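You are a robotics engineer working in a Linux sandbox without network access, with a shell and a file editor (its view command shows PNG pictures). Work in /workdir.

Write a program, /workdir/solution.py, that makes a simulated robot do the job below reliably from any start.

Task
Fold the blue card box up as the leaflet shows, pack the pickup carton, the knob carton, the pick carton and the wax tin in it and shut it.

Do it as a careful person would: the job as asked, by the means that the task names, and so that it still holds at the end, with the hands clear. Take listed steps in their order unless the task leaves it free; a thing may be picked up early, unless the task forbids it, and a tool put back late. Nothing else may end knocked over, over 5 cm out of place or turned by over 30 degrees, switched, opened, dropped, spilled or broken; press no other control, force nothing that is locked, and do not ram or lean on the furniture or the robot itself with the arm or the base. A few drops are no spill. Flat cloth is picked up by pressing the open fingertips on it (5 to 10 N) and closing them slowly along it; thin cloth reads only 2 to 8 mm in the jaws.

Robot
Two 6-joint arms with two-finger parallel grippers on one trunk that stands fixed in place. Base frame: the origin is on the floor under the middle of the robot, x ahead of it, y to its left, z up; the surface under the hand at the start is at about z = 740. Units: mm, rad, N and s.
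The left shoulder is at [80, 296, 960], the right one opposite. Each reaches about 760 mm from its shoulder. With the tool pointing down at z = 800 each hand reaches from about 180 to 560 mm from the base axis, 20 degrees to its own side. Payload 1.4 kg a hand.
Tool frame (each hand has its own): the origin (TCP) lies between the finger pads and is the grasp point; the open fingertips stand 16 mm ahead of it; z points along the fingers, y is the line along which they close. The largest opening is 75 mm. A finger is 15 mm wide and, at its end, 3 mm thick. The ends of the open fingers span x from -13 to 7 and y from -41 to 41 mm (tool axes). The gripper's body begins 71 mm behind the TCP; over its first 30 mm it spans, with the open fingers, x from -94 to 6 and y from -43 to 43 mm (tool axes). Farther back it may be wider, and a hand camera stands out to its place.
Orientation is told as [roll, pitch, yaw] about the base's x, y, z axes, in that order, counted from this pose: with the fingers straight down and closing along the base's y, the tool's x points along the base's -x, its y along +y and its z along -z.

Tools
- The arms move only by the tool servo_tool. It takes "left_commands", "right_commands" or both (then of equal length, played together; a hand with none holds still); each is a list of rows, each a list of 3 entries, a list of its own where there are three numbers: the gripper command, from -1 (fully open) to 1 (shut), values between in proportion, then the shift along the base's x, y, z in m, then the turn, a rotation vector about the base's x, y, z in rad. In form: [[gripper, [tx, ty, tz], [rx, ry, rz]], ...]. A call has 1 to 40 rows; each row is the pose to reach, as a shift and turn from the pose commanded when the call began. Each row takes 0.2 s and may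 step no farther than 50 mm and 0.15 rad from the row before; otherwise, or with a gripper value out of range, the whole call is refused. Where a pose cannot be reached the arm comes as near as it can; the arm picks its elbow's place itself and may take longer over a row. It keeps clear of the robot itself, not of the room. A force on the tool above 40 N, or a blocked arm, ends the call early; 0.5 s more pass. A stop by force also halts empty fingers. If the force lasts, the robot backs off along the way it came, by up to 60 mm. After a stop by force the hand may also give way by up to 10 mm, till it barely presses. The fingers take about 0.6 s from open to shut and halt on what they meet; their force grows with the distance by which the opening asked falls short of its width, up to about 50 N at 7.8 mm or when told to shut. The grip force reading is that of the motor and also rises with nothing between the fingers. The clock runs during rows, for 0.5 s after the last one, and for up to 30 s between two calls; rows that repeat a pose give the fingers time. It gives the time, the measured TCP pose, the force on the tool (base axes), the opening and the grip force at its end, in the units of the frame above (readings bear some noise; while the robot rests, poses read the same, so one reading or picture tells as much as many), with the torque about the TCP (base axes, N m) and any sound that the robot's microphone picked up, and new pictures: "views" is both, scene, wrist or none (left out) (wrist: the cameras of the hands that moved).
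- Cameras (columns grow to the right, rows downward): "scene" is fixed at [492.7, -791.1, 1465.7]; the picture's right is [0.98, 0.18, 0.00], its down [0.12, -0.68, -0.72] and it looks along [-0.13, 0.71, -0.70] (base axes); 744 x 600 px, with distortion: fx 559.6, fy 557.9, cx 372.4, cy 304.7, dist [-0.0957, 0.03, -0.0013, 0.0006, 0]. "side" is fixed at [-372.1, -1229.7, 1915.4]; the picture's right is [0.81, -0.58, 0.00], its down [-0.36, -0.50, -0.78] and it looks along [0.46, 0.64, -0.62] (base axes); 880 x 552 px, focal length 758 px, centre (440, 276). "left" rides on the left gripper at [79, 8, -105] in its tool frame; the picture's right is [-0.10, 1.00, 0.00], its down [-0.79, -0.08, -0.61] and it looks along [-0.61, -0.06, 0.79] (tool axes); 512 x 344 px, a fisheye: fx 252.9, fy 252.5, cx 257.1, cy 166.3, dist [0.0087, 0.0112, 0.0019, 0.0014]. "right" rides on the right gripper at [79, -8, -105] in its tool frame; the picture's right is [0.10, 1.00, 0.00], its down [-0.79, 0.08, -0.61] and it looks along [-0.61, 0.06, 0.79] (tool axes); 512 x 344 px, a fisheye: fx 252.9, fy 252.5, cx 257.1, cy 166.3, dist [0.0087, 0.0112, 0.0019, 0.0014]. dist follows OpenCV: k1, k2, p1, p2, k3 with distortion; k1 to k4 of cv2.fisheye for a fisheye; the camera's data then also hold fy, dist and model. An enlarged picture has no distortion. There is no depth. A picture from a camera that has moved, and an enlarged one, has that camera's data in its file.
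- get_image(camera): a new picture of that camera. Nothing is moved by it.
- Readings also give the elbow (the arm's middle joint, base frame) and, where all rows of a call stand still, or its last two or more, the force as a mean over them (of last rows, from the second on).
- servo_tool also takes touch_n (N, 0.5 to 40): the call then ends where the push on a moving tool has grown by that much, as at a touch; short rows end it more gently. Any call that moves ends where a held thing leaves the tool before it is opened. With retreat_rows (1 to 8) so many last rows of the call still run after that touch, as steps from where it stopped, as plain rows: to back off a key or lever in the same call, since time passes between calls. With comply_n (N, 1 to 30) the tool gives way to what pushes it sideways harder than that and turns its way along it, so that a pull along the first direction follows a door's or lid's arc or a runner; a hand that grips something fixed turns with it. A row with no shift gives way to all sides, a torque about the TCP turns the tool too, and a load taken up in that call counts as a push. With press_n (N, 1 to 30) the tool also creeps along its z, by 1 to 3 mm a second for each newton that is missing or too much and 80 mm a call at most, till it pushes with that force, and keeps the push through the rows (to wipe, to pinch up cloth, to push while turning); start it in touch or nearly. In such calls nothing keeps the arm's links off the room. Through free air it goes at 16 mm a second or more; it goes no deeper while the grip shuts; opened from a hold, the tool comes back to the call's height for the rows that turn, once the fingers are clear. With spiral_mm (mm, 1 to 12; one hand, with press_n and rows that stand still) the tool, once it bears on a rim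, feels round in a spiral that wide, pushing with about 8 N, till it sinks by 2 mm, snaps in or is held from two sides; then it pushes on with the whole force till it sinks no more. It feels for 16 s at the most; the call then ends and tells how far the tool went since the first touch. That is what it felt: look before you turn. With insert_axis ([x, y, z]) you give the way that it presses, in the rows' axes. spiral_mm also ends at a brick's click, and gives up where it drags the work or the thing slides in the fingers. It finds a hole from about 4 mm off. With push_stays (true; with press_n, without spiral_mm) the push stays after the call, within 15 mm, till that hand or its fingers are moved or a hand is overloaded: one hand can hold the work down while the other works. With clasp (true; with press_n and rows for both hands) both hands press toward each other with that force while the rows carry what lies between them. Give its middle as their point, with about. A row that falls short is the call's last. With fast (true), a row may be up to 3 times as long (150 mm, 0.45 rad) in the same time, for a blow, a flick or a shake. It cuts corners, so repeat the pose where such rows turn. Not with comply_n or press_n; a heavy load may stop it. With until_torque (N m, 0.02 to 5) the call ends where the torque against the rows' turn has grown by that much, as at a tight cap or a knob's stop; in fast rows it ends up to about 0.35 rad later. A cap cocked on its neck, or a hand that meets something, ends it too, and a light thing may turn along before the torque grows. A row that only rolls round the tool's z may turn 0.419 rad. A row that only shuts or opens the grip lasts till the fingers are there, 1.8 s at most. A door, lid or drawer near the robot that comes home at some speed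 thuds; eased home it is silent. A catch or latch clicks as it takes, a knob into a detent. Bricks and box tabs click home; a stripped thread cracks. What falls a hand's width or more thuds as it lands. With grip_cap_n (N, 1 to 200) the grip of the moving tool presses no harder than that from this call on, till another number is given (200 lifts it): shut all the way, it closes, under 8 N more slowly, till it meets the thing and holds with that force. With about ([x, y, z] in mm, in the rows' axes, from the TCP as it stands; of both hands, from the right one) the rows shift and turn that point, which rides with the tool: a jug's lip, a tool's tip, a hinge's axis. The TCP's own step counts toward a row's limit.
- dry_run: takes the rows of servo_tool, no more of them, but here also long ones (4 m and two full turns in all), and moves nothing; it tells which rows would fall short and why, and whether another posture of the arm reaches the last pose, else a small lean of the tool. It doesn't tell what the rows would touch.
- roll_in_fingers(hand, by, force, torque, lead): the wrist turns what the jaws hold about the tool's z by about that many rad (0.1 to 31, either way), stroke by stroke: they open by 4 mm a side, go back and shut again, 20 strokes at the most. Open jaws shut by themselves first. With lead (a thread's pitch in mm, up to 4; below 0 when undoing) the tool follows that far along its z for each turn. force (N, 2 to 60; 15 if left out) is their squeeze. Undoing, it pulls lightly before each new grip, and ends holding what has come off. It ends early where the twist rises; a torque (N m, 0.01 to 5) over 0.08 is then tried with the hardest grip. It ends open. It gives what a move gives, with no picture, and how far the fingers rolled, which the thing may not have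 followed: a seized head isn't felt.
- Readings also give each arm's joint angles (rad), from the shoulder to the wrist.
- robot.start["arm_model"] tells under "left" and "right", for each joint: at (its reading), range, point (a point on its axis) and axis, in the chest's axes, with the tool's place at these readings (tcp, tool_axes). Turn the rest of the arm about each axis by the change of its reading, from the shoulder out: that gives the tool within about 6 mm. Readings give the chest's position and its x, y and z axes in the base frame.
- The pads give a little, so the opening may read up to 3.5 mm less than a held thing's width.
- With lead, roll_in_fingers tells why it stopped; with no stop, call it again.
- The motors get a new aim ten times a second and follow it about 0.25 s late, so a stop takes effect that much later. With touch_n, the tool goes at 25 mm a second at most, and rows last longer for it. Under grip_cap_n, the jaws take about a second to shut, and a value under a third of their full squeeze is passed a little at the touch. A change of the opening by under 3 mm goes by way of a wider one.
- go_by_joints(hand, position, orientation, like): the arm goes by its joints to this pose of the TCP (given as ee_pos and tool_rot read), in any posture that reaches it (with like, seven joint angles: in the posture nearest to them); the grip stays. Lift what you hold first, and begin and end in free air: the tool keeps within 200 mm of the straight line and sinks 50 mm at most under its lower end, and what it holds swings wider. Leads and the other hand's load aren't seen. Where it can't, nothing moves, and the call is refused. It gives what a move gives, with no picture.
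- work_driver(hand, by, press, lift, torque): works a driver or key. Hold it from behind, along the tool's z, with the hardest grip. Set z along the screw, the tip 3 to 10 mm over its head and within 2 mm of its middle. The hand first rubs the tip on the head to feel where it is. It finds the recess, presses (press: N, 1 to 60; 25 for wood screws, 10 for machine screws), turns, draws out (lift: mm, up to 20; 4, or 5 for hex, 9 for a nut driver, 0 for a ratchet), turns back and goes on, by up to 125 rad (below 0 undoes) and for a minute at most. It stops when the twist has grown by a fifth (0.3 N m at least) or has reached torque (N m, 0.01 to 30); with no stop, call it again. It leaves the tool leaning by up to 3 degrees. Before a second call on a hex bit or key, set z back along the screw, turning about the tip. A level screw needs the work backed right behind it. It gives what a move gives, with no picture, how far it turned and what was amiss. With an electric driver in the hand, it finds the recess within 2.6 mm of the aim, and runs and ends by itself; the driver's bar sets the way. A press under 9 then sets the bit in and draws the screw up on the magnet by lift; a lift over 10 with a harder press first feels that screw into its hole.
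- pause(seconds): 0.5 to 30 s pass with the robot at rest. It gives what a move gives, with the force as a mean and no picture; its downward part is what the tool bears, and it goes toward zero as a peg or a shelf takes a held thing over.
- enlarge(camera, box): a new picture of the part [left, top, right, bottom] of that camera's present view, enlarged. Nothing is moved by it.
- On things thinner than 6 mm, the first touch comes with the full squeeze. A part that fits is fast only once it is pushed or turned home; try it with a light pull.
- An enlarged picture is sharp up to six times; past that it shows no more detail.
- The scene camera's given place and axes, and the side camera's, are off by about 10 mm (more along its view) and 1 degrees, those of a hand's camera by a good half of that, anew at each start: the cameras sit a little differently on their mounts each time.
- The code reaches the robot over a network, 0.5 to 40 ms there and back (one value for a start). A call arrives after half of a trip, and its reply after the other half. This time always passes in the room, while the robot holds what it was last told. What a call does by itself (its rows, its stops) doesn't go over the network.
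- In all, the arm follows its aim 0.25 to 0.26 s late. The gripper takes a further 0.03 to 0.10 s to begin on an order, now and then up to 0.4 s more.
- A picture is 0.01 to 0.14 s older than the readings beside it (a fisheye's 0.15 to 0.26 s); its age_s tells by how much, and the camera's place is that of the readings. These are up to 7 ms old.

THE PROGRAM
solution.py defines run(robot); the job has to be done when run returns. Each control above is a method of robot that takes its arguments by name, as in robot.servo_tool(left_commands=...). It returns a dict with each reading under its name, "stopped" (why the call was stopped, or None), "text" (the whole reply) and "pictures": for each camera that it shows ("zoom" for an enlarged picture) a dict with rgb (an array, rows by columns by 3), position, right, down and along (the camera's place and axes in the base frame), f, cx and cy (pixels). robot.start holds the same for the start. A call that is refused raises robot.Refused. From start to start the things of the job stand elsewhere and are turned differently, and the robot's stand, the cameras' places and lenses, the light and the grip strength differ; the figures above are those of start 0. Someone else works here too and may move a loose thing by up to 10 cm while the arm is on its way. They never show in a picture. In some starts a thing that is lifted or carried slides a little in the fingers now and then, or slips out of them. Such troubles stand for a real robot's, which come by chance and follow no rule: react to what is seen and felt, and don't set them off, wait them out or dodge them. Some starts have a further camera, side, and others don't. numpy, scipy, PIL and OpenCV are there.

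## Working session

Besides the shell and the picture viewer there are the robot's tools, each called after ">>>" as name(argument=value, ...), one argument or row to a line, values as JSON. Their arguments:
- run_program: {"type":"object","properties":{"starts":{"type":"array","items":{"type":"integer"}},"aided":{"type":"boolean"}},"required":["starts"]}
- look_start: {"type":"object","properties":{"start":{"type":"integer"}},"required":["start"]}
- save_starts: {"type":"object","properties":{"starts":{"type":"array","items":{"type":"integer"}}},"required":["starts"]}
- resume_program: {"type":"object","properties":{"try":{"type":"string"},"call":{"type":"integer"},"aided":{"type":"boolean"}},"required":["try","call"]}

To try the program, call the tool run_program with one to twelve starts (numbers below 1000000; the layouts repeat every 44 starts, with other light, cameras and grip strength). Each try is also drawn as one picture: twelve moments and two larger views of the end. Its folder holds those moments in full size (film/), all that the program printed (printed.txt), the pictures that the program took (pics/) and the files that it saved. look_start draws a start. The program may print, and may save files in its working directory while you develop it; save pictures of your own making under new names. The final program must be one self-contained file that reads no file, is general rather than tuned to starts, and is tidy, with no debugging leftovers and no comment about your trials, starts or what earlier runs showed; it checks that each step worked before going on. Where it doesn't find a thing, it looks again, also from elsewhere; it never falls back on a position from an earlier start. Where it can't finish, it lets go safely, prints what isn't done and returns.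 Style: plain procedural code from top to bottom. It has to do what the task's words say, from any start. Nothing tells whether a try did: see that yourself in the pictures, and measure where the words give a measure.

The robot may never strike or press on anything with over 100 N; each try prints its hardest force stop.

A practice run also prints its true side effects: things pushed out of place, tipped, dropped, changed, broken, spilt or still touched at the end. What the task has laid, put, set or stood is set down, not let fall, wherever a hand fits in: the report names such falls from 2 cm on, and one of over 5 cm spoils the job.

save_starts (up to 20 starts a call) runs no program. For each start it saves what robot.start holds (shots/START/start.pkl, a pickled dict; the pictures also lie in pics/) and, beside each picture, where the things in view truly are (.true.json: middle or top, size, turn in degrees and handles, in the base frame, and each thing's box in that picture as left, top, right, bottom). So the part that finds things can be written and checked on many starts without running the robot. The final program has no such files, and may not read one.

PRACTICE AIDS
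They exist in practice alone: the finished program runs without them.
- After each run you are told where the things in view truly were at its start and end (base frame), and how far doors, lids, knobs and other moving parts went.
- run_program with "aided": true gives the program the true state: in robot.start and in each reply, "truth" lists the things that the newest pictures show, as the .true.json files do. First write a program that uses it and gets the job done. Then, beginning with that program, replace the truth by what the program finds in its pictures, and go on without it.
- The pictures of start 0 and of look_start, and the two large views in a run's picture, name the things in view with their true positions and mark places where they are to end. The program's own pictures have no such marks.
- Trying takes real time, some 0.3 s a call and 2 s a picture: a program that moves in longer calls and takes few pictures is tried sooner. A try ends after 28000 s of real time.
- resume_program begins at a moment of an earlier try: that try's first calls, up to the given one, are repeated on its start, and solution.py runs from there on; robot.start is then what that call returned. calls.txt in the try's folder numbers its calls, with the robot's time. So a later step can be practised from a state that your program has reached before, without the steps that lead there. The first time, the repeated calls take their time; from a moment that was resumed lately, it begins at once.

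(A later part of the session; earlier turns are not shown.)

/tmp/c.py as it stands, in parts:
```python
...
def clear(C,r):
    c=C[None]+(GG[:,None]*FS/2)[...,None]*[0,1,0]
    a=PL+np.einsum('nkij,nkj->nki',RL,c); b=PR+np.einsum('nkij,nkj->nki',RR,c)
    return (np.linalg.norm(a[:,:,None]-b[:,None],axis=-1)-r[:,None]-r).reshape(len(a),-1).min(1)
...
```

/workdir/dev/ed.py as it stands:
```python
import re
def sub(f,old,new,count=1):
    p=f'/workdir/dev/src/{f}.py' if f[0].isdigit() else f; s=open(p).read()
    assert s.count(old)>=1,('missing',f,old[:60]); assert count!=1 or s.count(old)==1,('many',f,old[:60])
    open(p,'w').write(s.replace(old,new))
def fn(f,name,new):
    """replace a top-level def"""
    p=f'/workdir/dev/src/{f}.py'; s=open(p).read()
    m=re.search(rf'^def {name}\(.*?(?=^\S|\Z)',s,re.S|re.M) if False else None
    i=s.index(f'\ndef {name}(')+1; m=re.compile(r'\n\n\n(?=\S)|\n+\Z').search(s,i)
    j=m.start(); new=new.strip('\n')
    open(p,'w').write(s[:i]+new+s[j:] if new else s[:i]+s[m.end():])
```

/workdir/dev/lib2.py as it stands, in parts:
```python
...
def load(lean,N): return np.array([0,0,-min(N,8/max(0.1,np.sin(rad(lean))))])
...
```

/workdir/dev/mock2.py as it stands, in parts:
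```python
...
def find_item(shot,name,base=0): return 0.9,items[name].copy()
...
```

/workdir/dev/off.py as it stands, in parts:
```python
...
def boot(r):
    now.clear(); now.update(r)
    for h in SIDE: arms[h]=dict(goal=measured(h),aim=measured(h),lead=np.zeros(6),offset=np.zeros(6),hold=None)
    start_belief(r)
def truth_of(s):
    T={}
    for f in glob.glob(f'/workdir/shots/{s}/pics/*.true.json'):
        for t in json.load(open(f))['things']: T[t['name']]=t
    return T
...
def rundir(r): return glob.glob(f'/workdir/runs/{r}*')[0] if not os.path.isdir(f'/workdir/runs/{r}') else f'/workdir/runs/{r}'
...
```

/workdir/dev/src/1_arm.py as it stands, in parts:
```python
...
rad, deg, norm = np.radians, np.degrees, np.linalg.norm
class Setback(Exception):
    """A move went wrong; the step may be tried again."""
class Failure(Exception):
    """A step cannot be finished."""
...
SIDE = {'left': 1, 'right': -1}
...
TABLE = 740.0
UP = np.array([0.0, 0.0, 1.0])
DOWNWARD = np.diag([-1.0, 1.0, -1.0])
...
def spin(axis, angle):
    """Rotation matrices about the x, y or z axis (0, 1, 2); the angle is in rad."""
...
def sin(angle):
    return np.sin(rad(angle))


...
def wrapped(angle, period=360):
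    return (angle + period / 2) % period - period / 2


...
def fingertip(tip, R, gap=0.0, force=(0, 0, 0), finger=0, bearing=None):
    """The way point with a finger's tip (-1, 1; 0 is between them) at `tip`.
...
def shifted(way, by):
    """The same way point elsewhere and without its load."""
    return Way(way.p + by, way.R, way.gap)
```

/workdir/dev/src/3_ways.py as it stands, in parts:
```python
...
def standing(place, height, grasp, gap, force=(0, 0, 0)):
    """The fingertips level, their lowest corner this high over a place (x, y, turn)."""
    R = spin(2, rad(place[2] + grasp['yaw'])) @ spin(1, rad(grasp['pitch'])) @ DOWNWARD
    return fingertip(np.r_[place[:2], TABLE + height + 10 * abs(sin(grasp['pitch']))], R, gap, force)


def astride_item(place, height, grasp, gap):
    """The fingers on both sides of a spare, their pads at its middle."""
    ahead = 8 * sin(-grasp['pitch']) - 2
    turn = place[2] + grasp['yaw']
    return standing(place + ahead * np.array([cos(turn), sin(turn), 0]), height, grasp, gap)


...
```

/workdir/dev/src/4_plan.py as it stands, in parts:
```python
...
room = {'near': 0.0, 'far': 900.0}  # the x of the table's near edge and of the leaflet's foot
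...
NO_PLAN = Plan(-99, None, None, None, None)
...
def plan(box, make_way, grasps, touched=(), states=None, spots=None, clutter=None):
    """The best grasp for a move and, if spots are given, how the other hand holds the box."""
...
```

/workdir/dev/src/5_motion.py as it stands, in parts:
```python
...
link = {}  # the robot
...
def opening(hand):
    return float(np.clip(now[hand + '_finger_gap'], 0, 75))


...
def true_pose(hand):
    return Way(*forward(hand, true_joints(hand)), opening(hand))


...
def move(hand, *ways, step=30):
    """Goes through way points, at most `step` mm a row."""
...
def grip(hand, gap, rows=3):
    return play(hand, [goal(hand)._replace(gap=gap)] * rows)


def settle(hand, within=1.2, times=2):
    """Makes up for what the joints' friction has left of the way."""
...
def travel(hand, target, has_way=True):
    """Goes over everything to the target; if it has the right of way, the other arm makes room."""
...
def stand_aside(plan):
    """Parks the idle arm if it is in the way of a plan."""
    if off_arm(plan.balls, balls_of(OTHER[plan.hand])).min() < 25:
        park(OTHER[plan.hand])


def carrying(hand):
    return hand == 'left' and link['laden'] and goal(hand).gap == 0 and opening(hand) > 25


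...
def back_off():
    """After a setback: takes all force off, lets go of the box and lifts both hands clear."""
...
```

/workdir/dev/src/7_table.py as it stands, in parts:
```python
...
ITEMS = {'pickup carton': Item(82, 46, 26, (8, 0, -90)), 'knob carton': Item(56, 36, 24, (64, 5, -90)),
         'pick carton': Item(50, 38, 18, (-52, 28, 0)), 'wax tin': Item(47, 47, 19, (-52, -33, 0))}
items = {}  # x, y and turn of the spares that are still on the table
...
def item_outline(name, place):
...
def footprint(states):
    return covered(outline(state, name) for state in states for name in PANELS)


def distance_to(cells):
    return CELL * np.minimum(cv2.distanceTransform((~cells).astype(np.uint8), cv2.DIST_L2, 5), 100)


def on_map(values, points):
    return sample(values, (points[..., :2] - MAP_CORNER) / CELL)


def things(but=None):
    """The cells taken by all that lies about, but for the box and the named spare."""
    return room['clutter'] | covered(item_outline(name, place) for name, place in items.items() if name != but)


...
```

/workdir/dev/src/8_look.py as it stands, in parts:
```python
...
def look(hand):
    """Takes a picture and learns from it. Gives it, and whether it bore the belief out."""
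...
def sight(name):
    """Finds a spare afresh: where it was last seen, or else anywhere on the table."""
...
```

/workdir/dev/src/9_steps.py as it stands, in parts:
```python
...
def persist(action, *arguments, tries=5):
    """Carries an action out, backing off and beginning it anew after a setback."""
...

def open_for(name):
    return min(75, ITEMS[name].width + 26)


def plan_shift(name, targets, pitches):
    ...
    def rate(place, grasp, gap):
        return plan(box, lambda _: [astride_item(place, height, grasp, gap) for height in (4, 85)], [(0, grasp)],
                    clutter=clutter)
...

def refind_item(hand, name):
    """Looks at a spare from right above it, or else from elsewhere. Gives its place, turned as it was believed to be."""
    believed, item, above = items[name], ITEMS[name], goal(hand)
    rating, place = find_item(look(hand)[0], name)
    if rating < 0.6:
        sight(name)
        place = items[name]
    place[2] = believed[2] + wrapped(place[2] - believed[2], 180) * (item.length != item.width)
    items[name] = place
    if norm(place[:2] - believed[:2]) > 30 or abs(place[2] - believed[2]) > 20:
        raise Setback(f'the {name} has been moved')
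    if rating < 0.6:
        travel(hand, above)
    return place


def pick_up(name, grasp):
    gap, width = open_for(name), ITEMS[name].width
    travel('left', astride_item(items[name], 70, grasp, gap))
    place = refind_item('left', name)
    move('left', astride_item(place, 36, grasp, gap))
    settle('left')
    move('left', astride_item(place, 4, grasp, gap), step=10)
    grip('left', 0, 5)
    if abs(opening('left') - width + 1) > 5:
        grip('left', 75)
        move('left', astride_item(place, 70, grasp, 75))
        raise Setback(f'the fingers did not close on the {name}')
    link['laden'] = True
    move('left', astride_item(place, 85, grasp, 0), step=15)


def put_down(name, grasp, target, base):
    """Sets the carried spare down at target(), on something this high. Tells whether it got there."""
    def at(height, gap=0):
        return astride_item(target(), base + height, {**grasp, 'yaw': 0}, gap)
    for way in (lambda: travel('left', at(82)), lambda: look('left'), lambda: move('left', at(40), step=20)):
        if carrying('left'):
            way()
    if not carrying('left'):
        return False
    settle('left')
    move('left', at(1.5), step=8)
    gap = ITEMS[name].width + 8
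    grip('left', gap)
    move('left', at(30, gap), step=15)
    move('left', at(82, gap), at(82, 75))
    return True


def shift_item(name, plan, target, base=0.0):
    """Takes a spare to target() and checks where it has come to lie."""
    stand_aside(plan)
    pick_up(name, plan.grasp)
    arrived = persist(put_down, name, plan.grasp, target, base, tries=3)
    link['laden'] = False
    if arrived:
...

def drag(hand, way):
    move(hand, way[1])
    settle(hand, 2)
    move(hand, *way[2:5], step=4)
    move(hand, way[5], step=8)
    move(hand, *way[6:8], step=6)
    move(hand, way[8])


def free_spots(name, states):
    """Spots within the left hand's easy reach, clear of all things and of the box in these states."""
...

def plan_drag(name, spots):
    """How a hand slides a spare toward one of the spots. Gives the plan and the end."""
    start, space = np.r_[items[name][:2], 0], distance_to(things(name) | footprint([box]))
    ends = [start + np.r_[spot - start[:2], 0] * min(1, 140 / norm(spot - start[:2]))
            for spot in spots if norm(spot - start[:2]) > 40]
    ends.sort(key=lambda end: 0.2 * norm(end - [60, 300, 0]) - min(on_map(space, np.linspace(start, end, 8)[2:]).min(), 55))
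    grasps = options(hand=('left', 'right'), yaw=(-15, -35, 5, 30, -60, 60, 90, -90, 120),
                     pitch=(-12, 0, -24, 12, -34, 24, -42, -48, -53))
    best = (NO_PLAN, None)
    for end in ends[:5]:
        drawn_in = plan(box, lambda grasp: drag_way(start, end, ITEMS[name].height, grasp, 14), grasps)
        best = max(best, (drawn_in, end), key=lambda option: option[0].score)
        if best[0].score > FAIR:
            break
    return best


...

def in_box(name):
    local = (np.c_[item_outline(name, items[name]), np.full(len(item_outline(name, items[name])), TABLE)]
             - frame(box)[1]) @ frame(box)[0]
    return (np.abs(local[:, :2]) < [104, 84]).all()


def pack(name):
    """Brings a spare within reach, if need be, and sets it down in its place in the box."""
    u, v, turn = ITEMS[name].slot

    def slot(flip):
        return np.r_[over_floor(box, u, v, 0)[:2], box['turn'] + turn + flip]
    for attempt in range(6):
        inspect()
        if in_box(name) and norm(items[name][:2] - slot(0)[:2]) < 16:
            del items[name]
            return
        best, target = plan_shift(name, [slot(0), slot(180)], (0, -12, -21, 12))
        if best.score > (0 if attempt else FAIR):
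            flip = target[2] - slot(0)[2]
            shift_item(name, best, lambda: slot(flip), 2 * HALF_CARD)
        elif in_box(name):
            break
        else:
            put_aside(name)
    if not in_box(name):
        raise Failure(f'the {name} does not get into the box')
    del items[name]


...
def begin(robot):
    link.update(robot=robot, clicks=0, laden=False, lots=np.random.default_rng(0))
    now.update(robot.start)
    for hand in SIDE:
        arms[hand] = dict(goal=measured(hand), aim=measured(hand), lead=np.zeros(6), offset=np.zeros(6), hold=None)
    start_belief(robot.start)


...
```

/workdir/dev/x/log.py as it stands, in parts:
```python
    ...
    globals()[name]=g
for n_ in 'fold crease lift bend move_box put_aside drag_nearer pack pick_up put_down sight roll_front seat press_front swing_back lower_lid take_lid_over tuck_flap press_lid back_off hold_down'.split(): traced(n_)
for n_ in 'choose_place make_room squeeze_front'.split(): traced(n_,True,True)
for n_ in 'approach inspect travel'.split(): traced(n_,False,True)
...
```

View /workdir/runs/096_start4/film/11_1304s.png

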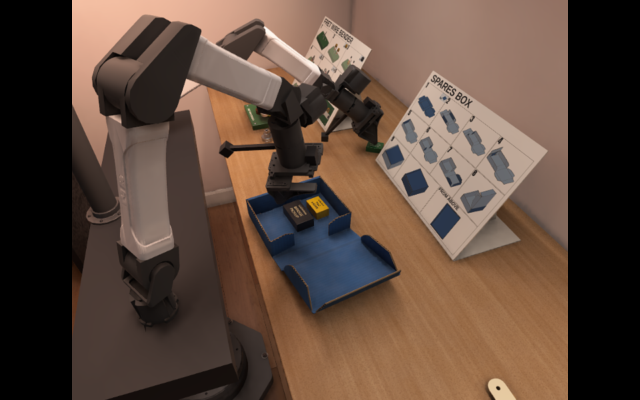

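```bash
cd /workdir/dev; cp -r src src_0720; cat > e1.py <<'E'
exec(open('ed.py').read())
fn('3_ways','astride_item','''def astride_item(place, height, grasp, gap):
    """The fingers on both sides of a spare, at the grasp's offset from its middle."""
    return standing(place + spin(2, rad(place[2] + grasp['yaw'])) @ [grasp['ahead'], grasp['aside'], 0], height, grasp, gap)
''')
s=open('src/9_steps.py').read()
a=s.index('def open_for(name):'); b=s.index('def refind_item(')
s=s[:a]+'''def item_grasps(name, hand, pitch, square):
    """The grasps of a spare at this lean, with their costs: square across its width, or any that the jaws span."""
    item, grasps = ITEMS[name], []
    round_one = item.length == item.width
    for yaw, short in product(range(0, 360, 10 if round_one or not square else 180), (0,) if square else (0, 0.3 * item.length)):
        corners, pads = item_outline(name, [0, 0, -yaw]), 8 * sin(-pitch) - 2 - short
        ahead, aside = np.linspace(corners, np.roll(corners, -1, 0), 20).reshape(-1, 2).T
        behind, before = 10 + item.height * np.tan(rad(np.maximum([-pitch, 40 + pitch], 0)))
        aside = aside[(ahead > pads - behind) & (ahead < pads + before)]
        askew, width = 0 if round_one else abs(wrapped(yaw, 90)), np.ptp(aside)
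        if width < 67 and askew <= 30:
            cost = askew / 2.5 + max(0, width - 48) / 2 + short / 3 + abs(wrapped(items[name][2] + yaw)) / 100
            grasps.append((cost, dict(hand=hand, yaw=yaw, pitch=pitch, ahead=pads, aside=aside.max() - width / 2, width=width)))
    return grasps


def open_for(grasp):
    return min(75, grasp['width'] + 26)


def held(grasp):
    """The grasp once the jaws have set the spare straight."""
    return {**grasp, 'yaw': 0, 'aside': 0}


def plan_shift(name, targets, leans, square):
    """How a hand takes a spare and sets it down at one of the targets (x, y and the hand's turn)."""
    clutter, best = distance_to(things(name)), (NO_PLAN, None)

    def rate(place, grasps, gap):
        return plan(box, lambda grasp: [astride_item(place, height, grasp, gap(grasp)) for height in (4, 85)], grasps,
                    clutter=clutter)
    for hand, pitch in leans:
        take = rate(items[name], item_grasps(name, hand, pitch, square), open_for)
        for target in targets:
            if min(take.score, 10) <= max(best[0].score + 1, 0):
                break
            put = rate(target, [(0, held(take.grasp))], lambda grasp: min(75, grasp['width'] + 8))
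            if put.score > best[0].score + 1:
                best = (take._replace(score=min(take.score, put.score), balls=np.vstack([take.balls, put.balls])), target)
        if best[0].score > 9:
            break
    return best


'''+s[b:]
a=s.index('def pick_up('); b=s.index('def drag(hand')
s=s[:a]+'''def pick_up(name, grasp):
    hand, gap = grasp['hand'], open_for(grasp)
    travel(hand, astride_item(items[name], 70, grasp, gap))
    place = refind_item(hand, name)
    move(hand, astride_item(place, 36, grasp, gap))
    settle(hand)
    move(hand, astride_item(place, 4, grasp, gap), step=10)
    grip(hand, 0, 5)
    if not ITEMS[name].width - 6 < opening(hand) < grasp['width'] + 4:
        grip(hand, 75)
        move(hand, astride_item(place, 70, grasp, 75))
        raise Setback(f'the fingers did not close on the {name}')
    link['laden'] = hand
    move(hand, astride_item(place, 85, grasp, 0), step=15)


def put_down(grasp, target, base):
    """Sets the carried spare down at target(), on something this high. Tells whether it got there."""
    hand = grasp['hand']

    def at(height, gap=0):
        return astride_item(target(), base + height, held(grasp), gap)
    for way in (lambda: travel(hand, at(82)), lambda: look(hand), lambda: move(hand, at(40), step=20)):
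        if carrying(hand):
            way()
    if not carrying(hand):
        return False
    settle(hand)
    move(hand, at(1.5), step=8)
    gap = min(75, opening(hand) + 9)
    grip(hand, gap)
    move(hand, at(30, gap), step=15)
    move(hand, at(82, gap), at(82, 75))
    return True


def shift_item(name, plan, target, base=0.0):
    """Takes a spare to target() and checks where it has come to lie."""
    stand_aside(plan)
    pick_up(name, plan.grasp)
    arrived = persist(put_down, plan.grasp, target, base, tries=3)
    link['laden'] = None
    if arrived:
        items[name] = target()
        rating, place = find_item(look(plan.hand)[0], name, base)
        if rating > 0.5:
            items[name] = place
            return
    sight(name)


'''+s[b:]
a=s.index('def plan_drag('); b=s.index('def in_box(')
s=s[:a]+'''def plan_aside(name, states):
    targets = [np.r_[spot, turn] for spot in free_spots(name, states) for turn in (-75, -45, -105, -15, 15, 45, 75)]
    return plan_shift(name, targets, product(SIDE, (0, -12, 12, -24, 24, -34, 32, -42, -48, -52)), False)


def put_aside(name, states=()):
    """Moves a spare to a free spot within easy reach."""
    best, target = plan_aside(name, states)
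    if best.score < 0:
        raise Failure(f'the {name} is out of reach')
    shift_item(name, best, lambda: target)


'''+s[b:]
open('src/9_steps.py','w').write(s)
sub('9_steps',"plan_shift(name, [slot(0), slot(180)], (0, -12, -21, 12))","plan_shift(name, [slot(0), slot(180)], product(['left'], (0, -12, -21, 12)), True)")
sub('9_steps','''    if carrying('left'):
        pose = true_pose('left')
        move('left', shifted(pose._replace(gap=0), (TABLE + 22 - pose.p[2]) * UP), step=8)
        grip('left', 75)
        back_off()
''','''    for hand in filter(carrying, SIDE):
        pose = true_pose(hand)
        move(hand, shifted(pose._replace(gap=0), (TABLE + 22 - pose.p[2]) * UP), step=8)
        grip(hand, 75)
        back_off()
''')
sub('9_steps','laden=False','laden=None')
sub('5_motion',"return hand == 'left' and link['laden'] and","return link['laden'] == hand and")
E
python3 e1.py; grep -n "^SIDE = " src/1_arm.py; cat > t2.py <<'E'
exec(open('off.py').read())
from multiprocessing import Pool
S=pickle.load(open(rundir('095_start0')+'/state7.pkl','rb'))
boot(pickle.load(open('/workdir/shots/0/start.pkl','rb')))
for a,b in ((belief,'belief'),(box,'box'),(items,'items'),(room,'room')): a.update(S[b])
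room['clutter'][:]=False; room['near']=140; room['far']=900
def f(a):
    name,x,y,t=a; items.clear(); items[name]=np.array([x,y,t*1.])
    if on_map(distance_to(footprint([box])),item_outline(name,items[name])).min()<6: return '  ##'
    b,e=plan_aside(name,())
    return f'{b.score:4.0f}'
if __name__=='__main__':
  P=Pool(2)
  for name in ('pickup carton','knob carton'):
    xy=[(175,150),(195,150),(215,150),(240,50),(215,-50),(420,65),(520,-50),(620,-30),(680,-50),(640,120),(680,120),(705,116),(730,150),(750,200)]; ts=range(0,180,20)
    r=P.map(f,[(name,x,y,t) for x,y in xy for t in ts]); print(name,*[f'{t:4d}' for t in ts])
    for i,p in enumerate(xy): print(f'{str(p):13s}',*r[i*len(ts):(i+1)*len(ts)])
E
time OMP_NUM_THREADS=1 python3 t2.py; python3 - <<'E'
exec(open('/workdir/dev/off.py').read())
for s in range(20):
    try: T=truth_of(s)
    except Exception as e: continue
    o=[]
    for n in ITEMS:
        if n in T:
            c=T[n].get('centre') or T[n].get('middle'); d=np.hypot(c[0]-60,c[1]-300)
            if d>560 or c[0]<260: o.append(f"{n[:6]} ({c[0]:.0f},{c[1]:.0f}) d{d:.0f} t{T[n]['yaw']%180:.0f}")
    print(s,*o,sep=' | ')
E
```

```text
30:SIDE = {'left': 1, 'right': -1}
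pickup carton    0   20   40   60   80  100  120  140  160
(175, 150)       0    0  -99  -99  -99  -99  -99    0    6
(195, 150)      16    8    1  -99  -99  -99    0    6    8
(215, 150)      21   20   14    7    1    1    7   14   20
(240, 50)        3   10   20   19   10   10   18   11    8
(215, -50)       3    2   ##    0  -99  -99    1    2   ##
(420, 65)        2    1   ##   ##   ##   ##   ##   ##   ##
(520, -50)      ##   ##   ##   ##    3    1    0   ##   ##
(620, -30)      13   14   13   13    7    3   14   14   10
(680, -50)      11   14   14    5  -99  -99  -99  -99    3
(640, 120)      15   16    7  -99  -99    6   15   14   14
(680, 120)      15   10    0  -99  -99  -99    6   10   14
(705, 116)      15    5  -99  -99  -99  -99    0   10   14
(730, 150)       8    2  -99  -99  -99  -99  -99    5    8
(750, 200)       8    1  -99  -99  -99  -99  -99    1    7
knob carton    0   20   40   60   80  100  120  140  160
(175, 150)       1    0  -99    0    0    0    0    0    2
(195, 150)      16    9    4    6    9    9    3    6    9
(215, 150)      21   20   15   15   17   17   15   15   20
(240, 50)       10    9   12   19   10   10   16   12    9
(215, -50)       3    2    2    2    2    2    2    1    2
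(420, 65)       12   13   12   17   21   13   13    9   16
(520, -50)       9    9    9    3    9    9    8    4    9
(620, -30)      11   11   13   11   12    9   14   12   11
(680, -50)      13   17   13    6    3   13   13    7    5
(640, 120)      17    9   18   13   13   18   18   13   17
(680, 120)      13   14   10   11   13   13    9   10   17
(705, 116)      13    7    4   10   13    7    5   10   17
(730, 150)      10    5    1    5    7    4    1    5   10
(750, 200)       4    1  -99    1    4    1  -99    1    3
0 | knob c (244,146) d240 t145
1 | pick c (620,91) d598 t128
2 | pick c (621,-27) d649 t44
3 | pickup (705,116) d671 t42
4 | pick c (692,183) d643 t143
5 | knob c (239,124) d251 t10
6 | pickup (636,118) d604 t59
7 | knob c (495,-55) d561 t11
8 | pickup (653,119) d620 t27 | wax ti (642,273) d583 t25
9 | wax ti (671,155) d628 t37
10 | wax ti (196,181) d181 t152
11 | knob c (650,250) d592 t37
12 | pickup (616,215) d562 t152
13
14 | wax ti (579,55) d574 t77
15 | wax ti (232,46) d307 t109
16
17 | pickup (632,100) d606 t101
18 | pickup (690,140) d650 t120
19
real	0m56.677s
user	1m46.575s
sys	0m0.176s
```

```bash
cd /workdir/dev; cat > t5.py <<'E'
exec(open('t2.py').read().split('def f(a)')[0])
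def standing(place, height, grasp, gap, force=(0, 0, 0)):
    R = spin(2, rad(place[2] + grasp['yaw'])) @ spin(0, rad(grasp.get('roll',0))) @ spin(1, rad(grasp['pitch'])) @ DOWNWARD
    return fingertip(np.r_[place[:2], TABLE + height + 10 * abs(sin(grasp['pitch']))+gap/2*abs(sin(grasp.get('roll',0)))], R, gap, force)
def f(a):
    name,x,y,t,rolls=a; items.clear(); items[name]=np.array([x,y,t*1.])
    best=-99
    for roll in rolls:
      for pitch in (0,-12,12,-24,24,-34,-42,-48,-52):
        G=[(0,{**g,'roll':roll}) for c,g in item_grasps(name,'left',pitch,False)]
        best=max(best,plan(box,lambda g:[astride_item(items[name],h,g,open_for(g)) for h in (4,85)],G).score)
    return f'{best:4.0f}'
P=Pool(2); name='pickup carton'
for rolls in ((0,),(16,-16)):
    xy=[(195,150),(600,120),(620,120),(640,120),(660,120),(690,140),(705,116),(730,150)]; ts=range(0,180,20)
    r=P.map(f,[(name,x,y,t,rolls) for x,y in xy for t in ts]); print(rolls,*[f'{t:4d}' for t in ts])
    for i,p in enumerate(xy): print(f'{str(p):13s}',*r[i*len(ts):(i+1)*len(ts)])
E
time OMP_NUM_THREADS=1 python3 t5.py
```

```text
(0,)    0   20   40   60   80  100  120  140  160
(195, 150)      19   19    5   -7  -14  -14   -7    5   19
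(600, 120)      22   22   22   22   22   22   22   22   22
(620, 120)      22   22   22   22   22   22   22   22   22
(640, 120)      22   22   22   22   22   22   22   22   22
(660, 120)      22   22   22   22   22   22   22   22   22
(690, 140)      22   22   22   22   22   22   22   22   22
(705, 116)      22   22   22   21   13   22   22   22   22
(730, 150)      13   13   13   13  -12   13   13   13   13
(16, -16)    0   20   40   60   80  100  120  140  160
(195, 150)      19   19   16   10    5   -6    2    7   19
(600, 120)      22   22   22   22   22   22   22   22   22
(620, 120)      22   22   22   22   22   22   22   22   22
(640, 120)      22   22   22   22   22   22   22   22   22
(660, 120)      22   22   22   22   22   22   22   22   22
(690, 140)      22   22   22   22   22   22   22   22   22
(705, 116)      22   22   22   22   22   22   22   22   22
(730, 150)      22   22   22   22   22   22   22   22   22
real	0m19.267s
user	0m37.270s
sys	0m0.090s
```

```bash
cd /workdir/dev; cat > e1.py <<'E'
exec(open('ed.py').read())
sub('9_steps',"askew, width = 0 if round_one else abs(wrapped(yaw, 90)), np.ptp(aside)","askew, width = 0 if round_one else abs(wrapped(yaw, 90 if item.length < 67 else 180)), np.ptp(aside)")
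E
python3 e1.py; time OMP_NUM_THREADS=1 python3 t5.py
```

```text
(0,)    0   20   40   60   80  100  120  140  160
(195, 150)      19   19    5   -7  -14  -14   -7    5   19
(600, 120)      22   22   22   11   22   22   22   22   22
(620, 120)      22   22   22    3   18   22   22   22   22
(640, 120)      22   22   22   13   -1   22   22   22   22
(660, 120)      22   22   22    2  -36   22   22   22   22
(690, 140)      22   22   22  -24  -92   13   22   22   22
(705, 116)      22   22   13  -69  -99  -12   22   22   22
(730, 150)      13   13    0  -79  -99  -54   13   13   13
(16, -16)    0   20   40   60   80  100  120  140  160
(195, 150)      19   19   16   10    5   -6   -2    7   19
(600, 120)      22   22   22   22   22   22   22   22   22
(620, 120)      22   22   22   22   22   22   22   22   22
(640, 120)      22   22   22   22   22   22   22   22   22
(660, 120)      22   22   22   22   22   22   22   22   22
(690, 140)      22   22   22   22   -1   22   22   22   22
(705, 116)      22   22   22    7  -28   22   22   22   22
(730, 150)      22   22   22   -8  -72    8   22   22   22
real	0m18.775s
user	0m36.306s
sys	0m0.103s
```

```bash
cd /workdir/dev; cat > e1.py <<'E'
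exec(open('ed.py').read())
fn('3_ways','standing','''def standing(place, height, grasp, gap, force=(0, 0, 0), roll=0):
    """The fingertips level but for a roll, their lowest corner this high over a place (x, y, turn)."""
    R = spin(2, rad(place[2] + grasp['yaw'])) @ spin(0, rad(roll)) @ spin(1, rad(grasp['pitch'])) @ DOWNWARD
    return fingertip(np.r_[place[:2], TABLE + height + 10 * abs(sin(grasp['pitch']))], R, gap, force)
''')
fn('3_ways','astride_item','''def astride_item(place, height, grasp, gap):
    """The fingers on both sides of a spare, at the grasp's offset from its middle."""
    offset = spin(2, rad(place[2] + grasp['yaw'])) @ [grasp['ahead'], grasp['aside'], 0]
    return standing(place + offset, height + grasp['width'] / 2 * abs(sin(grasp['roll'])), grasp, gap, roll=grasp['roll'])
''')
sub('9_steps','def item_grasps(name, hand, pitch, square):','def item_grasps(name, hand, roll, pitch, square):')
sub('9_steps','''            cost = askew / 2.5 + max(0, width - 48) / 2 + short / 3 + abs(wrapped(items[name][2] + yaw)) / 100
            grasps.append((cost, dict(hand=hand, yaw=yaw, pitch=pitch, ahead=pads, aside=aside.max() - width / 2, width=width)))''',
'''            cost = askew / 5 + max(0, width - 48) / 3 + short / 8 + abs(roll) / 3 + abs(wrapped(items[name][2] + yaw)) / 200
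            grasps.append((cost, dict(hand=hand, yaw=yaw, roll=roll, pitch=pitch, ahead=pads, aside=aside.max() - width / 2,
                                      width=width)))''')
sub('9_steps','''    for hand, pitch in leans:
        take = rate(items[name], item_grasps(name, hand, pitch, square), open_for)
        for target in targets:
            if min(take.score, 10) <= max(best[0].score + 1, 0):
                break''','''    for lean in leans:
        take = rate(items[name], item_grasps(name, *lean, square), open_for)
        for target in targets:
            if min(take.score, ample) <= max(best[0].score + 1, 0):
                break''')
sub('9_steps','''        if best[0].score > 9:
            break
    return best


def refind''','''        if best[0].score > ample - 1:
            break
    return best


def refind''')
sub('9_steps',"clutter, best = distance_to(things(name)), (NO_PLAN, None)\n\n    def rate(place, grasps","clutter, best, ample = distance_to(things(name)), (NO_PLAN, None), 10 if square else 14\n\n    def rate(place, grasps")
sub('9_steps',"product(SIDE, (0, -12, 12, -24, 24, -34, 32, -42, -48, -52))","product(SIDE, (0, 16, -16), (0, -12, 12, -24, 24, -34, 32, -42, -48, -52))")
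sub('9_steps',"product(['left'], (0, -12, -21, 12))","product(['left'], [0], (0, -12, -21, 12))")
E
python3 e1.py; sed -i 's/drag_nearer //' x/log.py; sed -i "s/^for n_ in 'choose_place make_room squeeze_front'/for n_ in 'choose_place make_room squeeze_front plan_aside'/" x/log.py
cat > t6.py <<'E'
exec(open('t2.py').read().split('def f(a)')[0])
for name,x,y,t in [('pick carton',620,91,128),('pick carton',621,-27,44),('pickup carton',705,116,42),('pick carton',692,183,143),('pickup carton',636,118,59),('pickup carton',653,119,27),('wax tin',671,155,0),('wax tin',196,181,0),('wax tin',232,46,0),('pickup carton',632,100,101),('pickup carton',690,140,120),('knob carton',244,48,143),('knob carton',239,124,10),('pickup carton',640,120,70),('pickup carton',420,90,8),('pickup carton',200,150,90),('pickup carton',680,-50,100)]:
    items.clear(); items[name]=np.array([x,y,t*1.]); t0=time.time(); b,e=plan_aside(name,())
    print(name,x,y,t,f'{b.score:.0f}',b.grasp and {k:v if isinstance(v,str) else round(v) for k,v in b.grasp.items()},e,f'{time.time()-t0:.1f}s')
E
OMP_NUM_THREADS=1 python3 t6.py; echo ==47; sed -n '/== 4/,$p' ../runs/096_start47/log.txt | cut -c1-170 | tail -50
```

```text
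pick carton 620 91 128 18 {'hand': 'left', 'yaw': 190, 'roll': 0, 'pitch': -34, 'ahead': -13, 'aside': 2, 'width': 42} [528. 176. -75.] 0.2s
pick carton 621 -27 44 21 {'hand': 'left', 'yaw': 270, 'roll': 0, 'pitch': -48, 'ahead': 4, 'aside': 0, 'width': 50} [524. 172. -75.] 0.3s
pickup carton 705 116 42 7 {'hand': 'left', 'yaw': 340, 'roll': -16, 'pitch': -48, 'ahead': -21, 'aside': -8, 'width': 55} [528. 176. -75.] 0.7s
pick carton 692 183 143 17 {'hand': 'left', 'yaw': 200, 'roll': 0, 'pitch': -42, 'ahead': -12, 'aside': 4, 'width': 46} [536. 208. -75.] 0.2s
pickup carton 636 118 59 12 {'hand': 'left', 'yaw': 350, 'roll': -16, 'pitch': -48, 'ahead': 4, 'aside': -2, 'width': 54} [528. 176. -75.] 0.8s
pickup carton 653 119 27 17 {'hand': 'left', 'yaw': 350, 'roll': 0, 'pitch': -42, 'ahead': -21, 'aside': -4, 'width': 51} [528. 176. -75.] 0.1s
wax tin 671 155 0 22 {'hand': 'left', 'yaw': 0, 'roll': 0, 'pitch': -42, 'ahead': 3, 'aside': 0, 'width': 46} [532. 192. -75.] 0.3s
wax tin 196 181 0 17 {'hand': 'left', 'yaw': 0, 'roll': 0, 'pitch': 12, 'ahead': -4, 'aside': 0, 'width': 46} [288. 180. -75.] 0.4s
wax tin 232 46 0 22 {'hand': 'left', 'yaw': 50, 'roll': 0, 'pitch': 12, 'ahead': -4, 'aside': 0, 'width': 47} [288. 172. -75.] 0.4s
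pickup carton 632 100 101 13 {'hand': 'left', 'yaw': 200, 'roll': 0, 'pitch': -42, 'ahead': -21, 'aside': 8, 'width': 55} [528. 176. -75.] 0.1s
pickup carton 690 140 120 13 {'hand': 'left', 'yaw': 200, 'roll': 0, 'pitch': -48, 'ahead': -21, 'aside': 8, 'width': 55} [528. 176. -75.] 0.1s
knob carton 244 48 143 17 {'hand': 'left', 'yaw': 160, 'roll': 0, 'pitch': 0, 'ahead': -2, 'aside': 2, 'width': 50} [288. 172. -75.] 0.1s
knob carton 239 124 10 22 {'hand': 'left', 'yaw': 0, 'roll': 0, 'pitch': 12, 'ahead': -4, 'aside': 0, 'width': 36} [288. 172. -75.] 0.3s
pickup carton 640 120 70 5 {'hand': 'left', 'yaw': 210, 'roll': 16, 'pitch': -48, 'ahead': -21, 'aside': 11, 'width': 59} [528. 176. -75.] 0.8s
pickup carton 420 90 8 22 {'hand': 'left', 'yaw': 0, 'roll': 0, 'pitch': 0, 'ahead': -2, 'aside': 0, 'width': 46} [420. 172. -75.] 0.1s
pickup carton 200 150 90 0 {'hand': 'left', 'yaw': 150, 'roll': -16, 'pitch': -34, 'ahead': -22, 'aside': -10, 'width': 61} [288. 172. -75.] 1.7s
pickup carton 680 -50 100 0 {'hand': 'right', 'yaw': 330, 'roll': -16, 'pitch': -52, 'ahead': -20, 'aside': -11, 'width': 59} [524. 172.  45.] 0.7s
==47
 453   835    look#71r ok 32/35 372(-6) -64(-8) 7(-1) W+=3?/3
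 455   842    look#72r ok 127/137 372(-6) -62(-6) 7(-1) W+=2
 455   842     choose_place -> 0 (372 -62 7) 1s
 455   842    make_room -> P(15 {hand: right, flip: 1, along: 0, pitch: 3} None) 1s
 455   842   lift wing+ right {hand: right, flip: 1, along: 0, pitch: 6}
 457   848     look#73r ok 74/84 372(-6) -63(-7) 7(-1)
 475   873    look#74r ok 30/34 372(-7) -63(-7) 7(-1) W+=3?/3
 477   877    look#75r ok 97/98 375(-4) -63(-7) 7(-1) W+=2
 477   877     choose_place -> 0 (375 -63 7) 0s
 477   877    make_room -> P(14 {hand: right, flip: 1, along: 0, pitch: 3} None) 1s
 477   877   lift wing+ right {hand: right, flip: 1, along: 0, pitch: 3}
 479   883     look#76r ok 68/75 374(-5) -63(-7) 7(-1)
 497   906    look#77r ok 33/36 376(-5) -64(-7) 7(-1) W+=16?/20
 499   913    look#78r ok 98/101 376(-5) -64(-7) 7(-1) W+=18
 499   913  bend wing+ 164 (368 -60 8)
 499   913     choose_place -> 0 (376 -64 7) 1s
 499   913    make_room -> P(12 {hand: right, flip: -1, along: 15, pitch: 0} (-60, -185)) 1s
 499   913   hold_down left -60 -185 . 18
 502   926     look#79l ok 91/92 375(-6) -64(-7) 7(-1)
 504   927    STOP stopped in row 9 (left hand): the arm was blocked (hand on something outside); the commanded pose is now the measured one
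 506   931    !! Setback stopped in row 9 (left hand): the arm was blocked (hand on something outside); the commanded pose is now the measured one
 506   931  back_off
 511   938  bend wing+ 164 (368 -60 8)
 513   942     look#80l ok 89/117 374(-7) -62(-5) 7(-2)
 513   942     choose_place -> 0 (374 -62 7) 0s
 513   942    make_room -> P(12 {hand: right, flip: -1, along: 0, pitch: 0} (-60, -155)) 1s
 513   942   hold_down left -60 -155 . 18
 515   946     look#81l ok 74/77 374(-7) -64(-7) 7(-2)
 519   955    look#82r ok 77/80 375(-6) -65(-6) 8(-1)
 529   966   overbend 5 calls 6N true 163
 533   976   look#83r ok 80/94 376(-6) -67(-8) 7(-1) W+=94/94
 533   976 fold wing- 89 164 170 (368 -60 8)
 533   976  crease wing- 164 (368 -60 8) 9
 533   976     choose_place -> 0 (368 -85 18) 4s
 533   976    move_box (368 -85 18)
 536   991      look#84r ok 71/90 376(-6) -66(-7) 7(-1)
 546  1003     look#85r ok 72/93 367(-8) -85(-6) 18(-1)
 546  1003     choose_place -> 0 (368 -60 18) 4s
 546  1003    move_box (368 -60 18)
 548  1008      look#86r ok 69/89 367(-8) -85(-6) 18(-1)
 555  1018     look#87r ok 73/93 369(-8) -59(-5) 17(-2)
 555  1018     choose_place -> 0 (368 -85 18) 4s
 555  1018    move_box (368 -85 18)
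 557  1023      look#88r ok 66/84 369(-8) -59(-5) 17(-2)
 565  1034     look#89r ok 73/93 368(-7) -84(-7) 18(-1)
 565  1034     choose_place -> 0 (368 -60 18) 4s
 565  1034    move_box (368 -60 18)
 567  1039      look#90r ok 68/86 368(-7) -84(-7) 18(-1)
 577  1050     look#91r ok 69/86 367(-7) -59(-6) 18(-1) WT=90/87
 577  1050    !! Failure the arms cannot get at the box
```

```bash
cd /workdir/dev; echo ==6; sed -n '/== 4/,$p' ../runs/096_start6/log.txt | cut -c1-170 | tail -48
```

```text
==6
 410   750    make_room -> P(11 {hand: right, flip: 1, along: 0, pitch: 3} None) 2s
 410   750   lift wing+ right {hand: right, flip: 1, along: 0, pitch: 3}
 412   758     look#66r ok 74/83 386(-7) -122(-13) 1(-2)
 430   780    look#67r ok 35/38 388(-5) -121(-13) 0(-2) W+=15?/15
 432   784    look#68r ok 117/121 388(-5) -120(-12) 0(-2) W+=13
 432   784  bend wing+ 164 (368 -60 8)
 432   784     choose_place -> 0 (388 -120 0) 1s
 432   784    make_room -> P(10 {hand: right, flip: 1, along: 0, pitch: 0} (-60, -155)) 2s
 432   784   hold_down left -60 -155 . 18
 435   791     look#69l ok 90/90 387(-6) -120(-12) 0(-2)
 439   793    STOP stopped in row 7 (left hand): the arm was blocked (hand on something outside); the commanded pose is now the measured one
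 441   797    !! Setback stopped in row 7 (left hand): the arm was blocked (hand on something outside); the commanded pose is now the measured one
 441   797  back_off
 447   804  bend wing+ 164 (368 -60 8)
 449   807     look#70l ok 124/144 389(-5) -119(-8) 1(-1)
 449   807     choose_place -> 0 (389 -119 1) 1s
 449   807    make_room -> P(10 {hand: right, flip: 1, along: 0, pitch: -12} (-60, -155)) 2s
 449   807   hold_down left -60 -155 . 18
 451   812     look#71l ok 93/93 388(-6) -122(-11) 1(-1)
 455   815    STOP stopped in row 7 (left hand): the arm was blocked (hand on something outside); the commanded pose is now the measured one
 457   818    !! Setback stopped in row 7 (left hand): the arm was blocked (hand on something outside); the commanded pose is now the measured one
 457   818  back_off
 463   825  bend wing+ 164 (368 -60 8)
 465   829     look#72l ok 111/146 389(-5) -127(-12) 1(-2)
 465   829     choose_place -> 0 (389 -127 1) 1s
 465   829    make_room -> P(7 {hand: right, flip: 1, along: 0, pitch: -12} (-60, -185)) 2s
 465   829   hold_down left -60 -185 . 18
 468   841     look#73l ok 74/77 388(-6) -127(-12) 1(-2)
 474   850    look#74r ok 71/74 387(-7) -129(-14) 1(-2)
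 475   850   STOP stopped in row 1 (left hand): the arm was blocked (hand on something outside); the commanded pose is now the measured one
 477   852   !! Setback stopped in row 1 (left hand): the arm was blocked (hand on something outside); the commanded pose is now the measured one
 477   852  back_off
 482   859  bend wing+ 164 (368 -60 8)
 484   864     look#75r ok 146/181 387(-7) -127(-12) 1(-2)
 484   864     choose_place -> 0 (387 -127 1) 1s
 484   864    make_room -> P(7 {hand: right, flip: 1, along: 0, pitch: -12} (-60, -185)) 2s
 484   864   hold_down left -60 -185 . 18
 485   864      TEXT ched as far as the arm can: row 1 (row 1: the arm would meet the other arm; short by 7.0 mm and 0.0 
 487   868      !! Setback the arm fell short
 487   868  back_off
 491   872  bend wing+ 164 (368 -60 8)
 493   875     look#76r ok 110/142 388(-6) -127(-12) 1(-2)
 493   875     choose_place -> 0 (388 -127 1) 1s
 493   875    make_room -> P(7 {hand: right, flip: 1, along: 0, pitch: -12} (-60, -155)) 2s
 493   875   hold_down left -60 -155 . 18
 494   875      TEXT ched as far as the arm can: row 4 (row 4: the arm would meet the other arm; short by 18.0 mm and 0.0
 496   879      !! Setback the arm fell short
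 496   879  !! Failure the arm fell short
```

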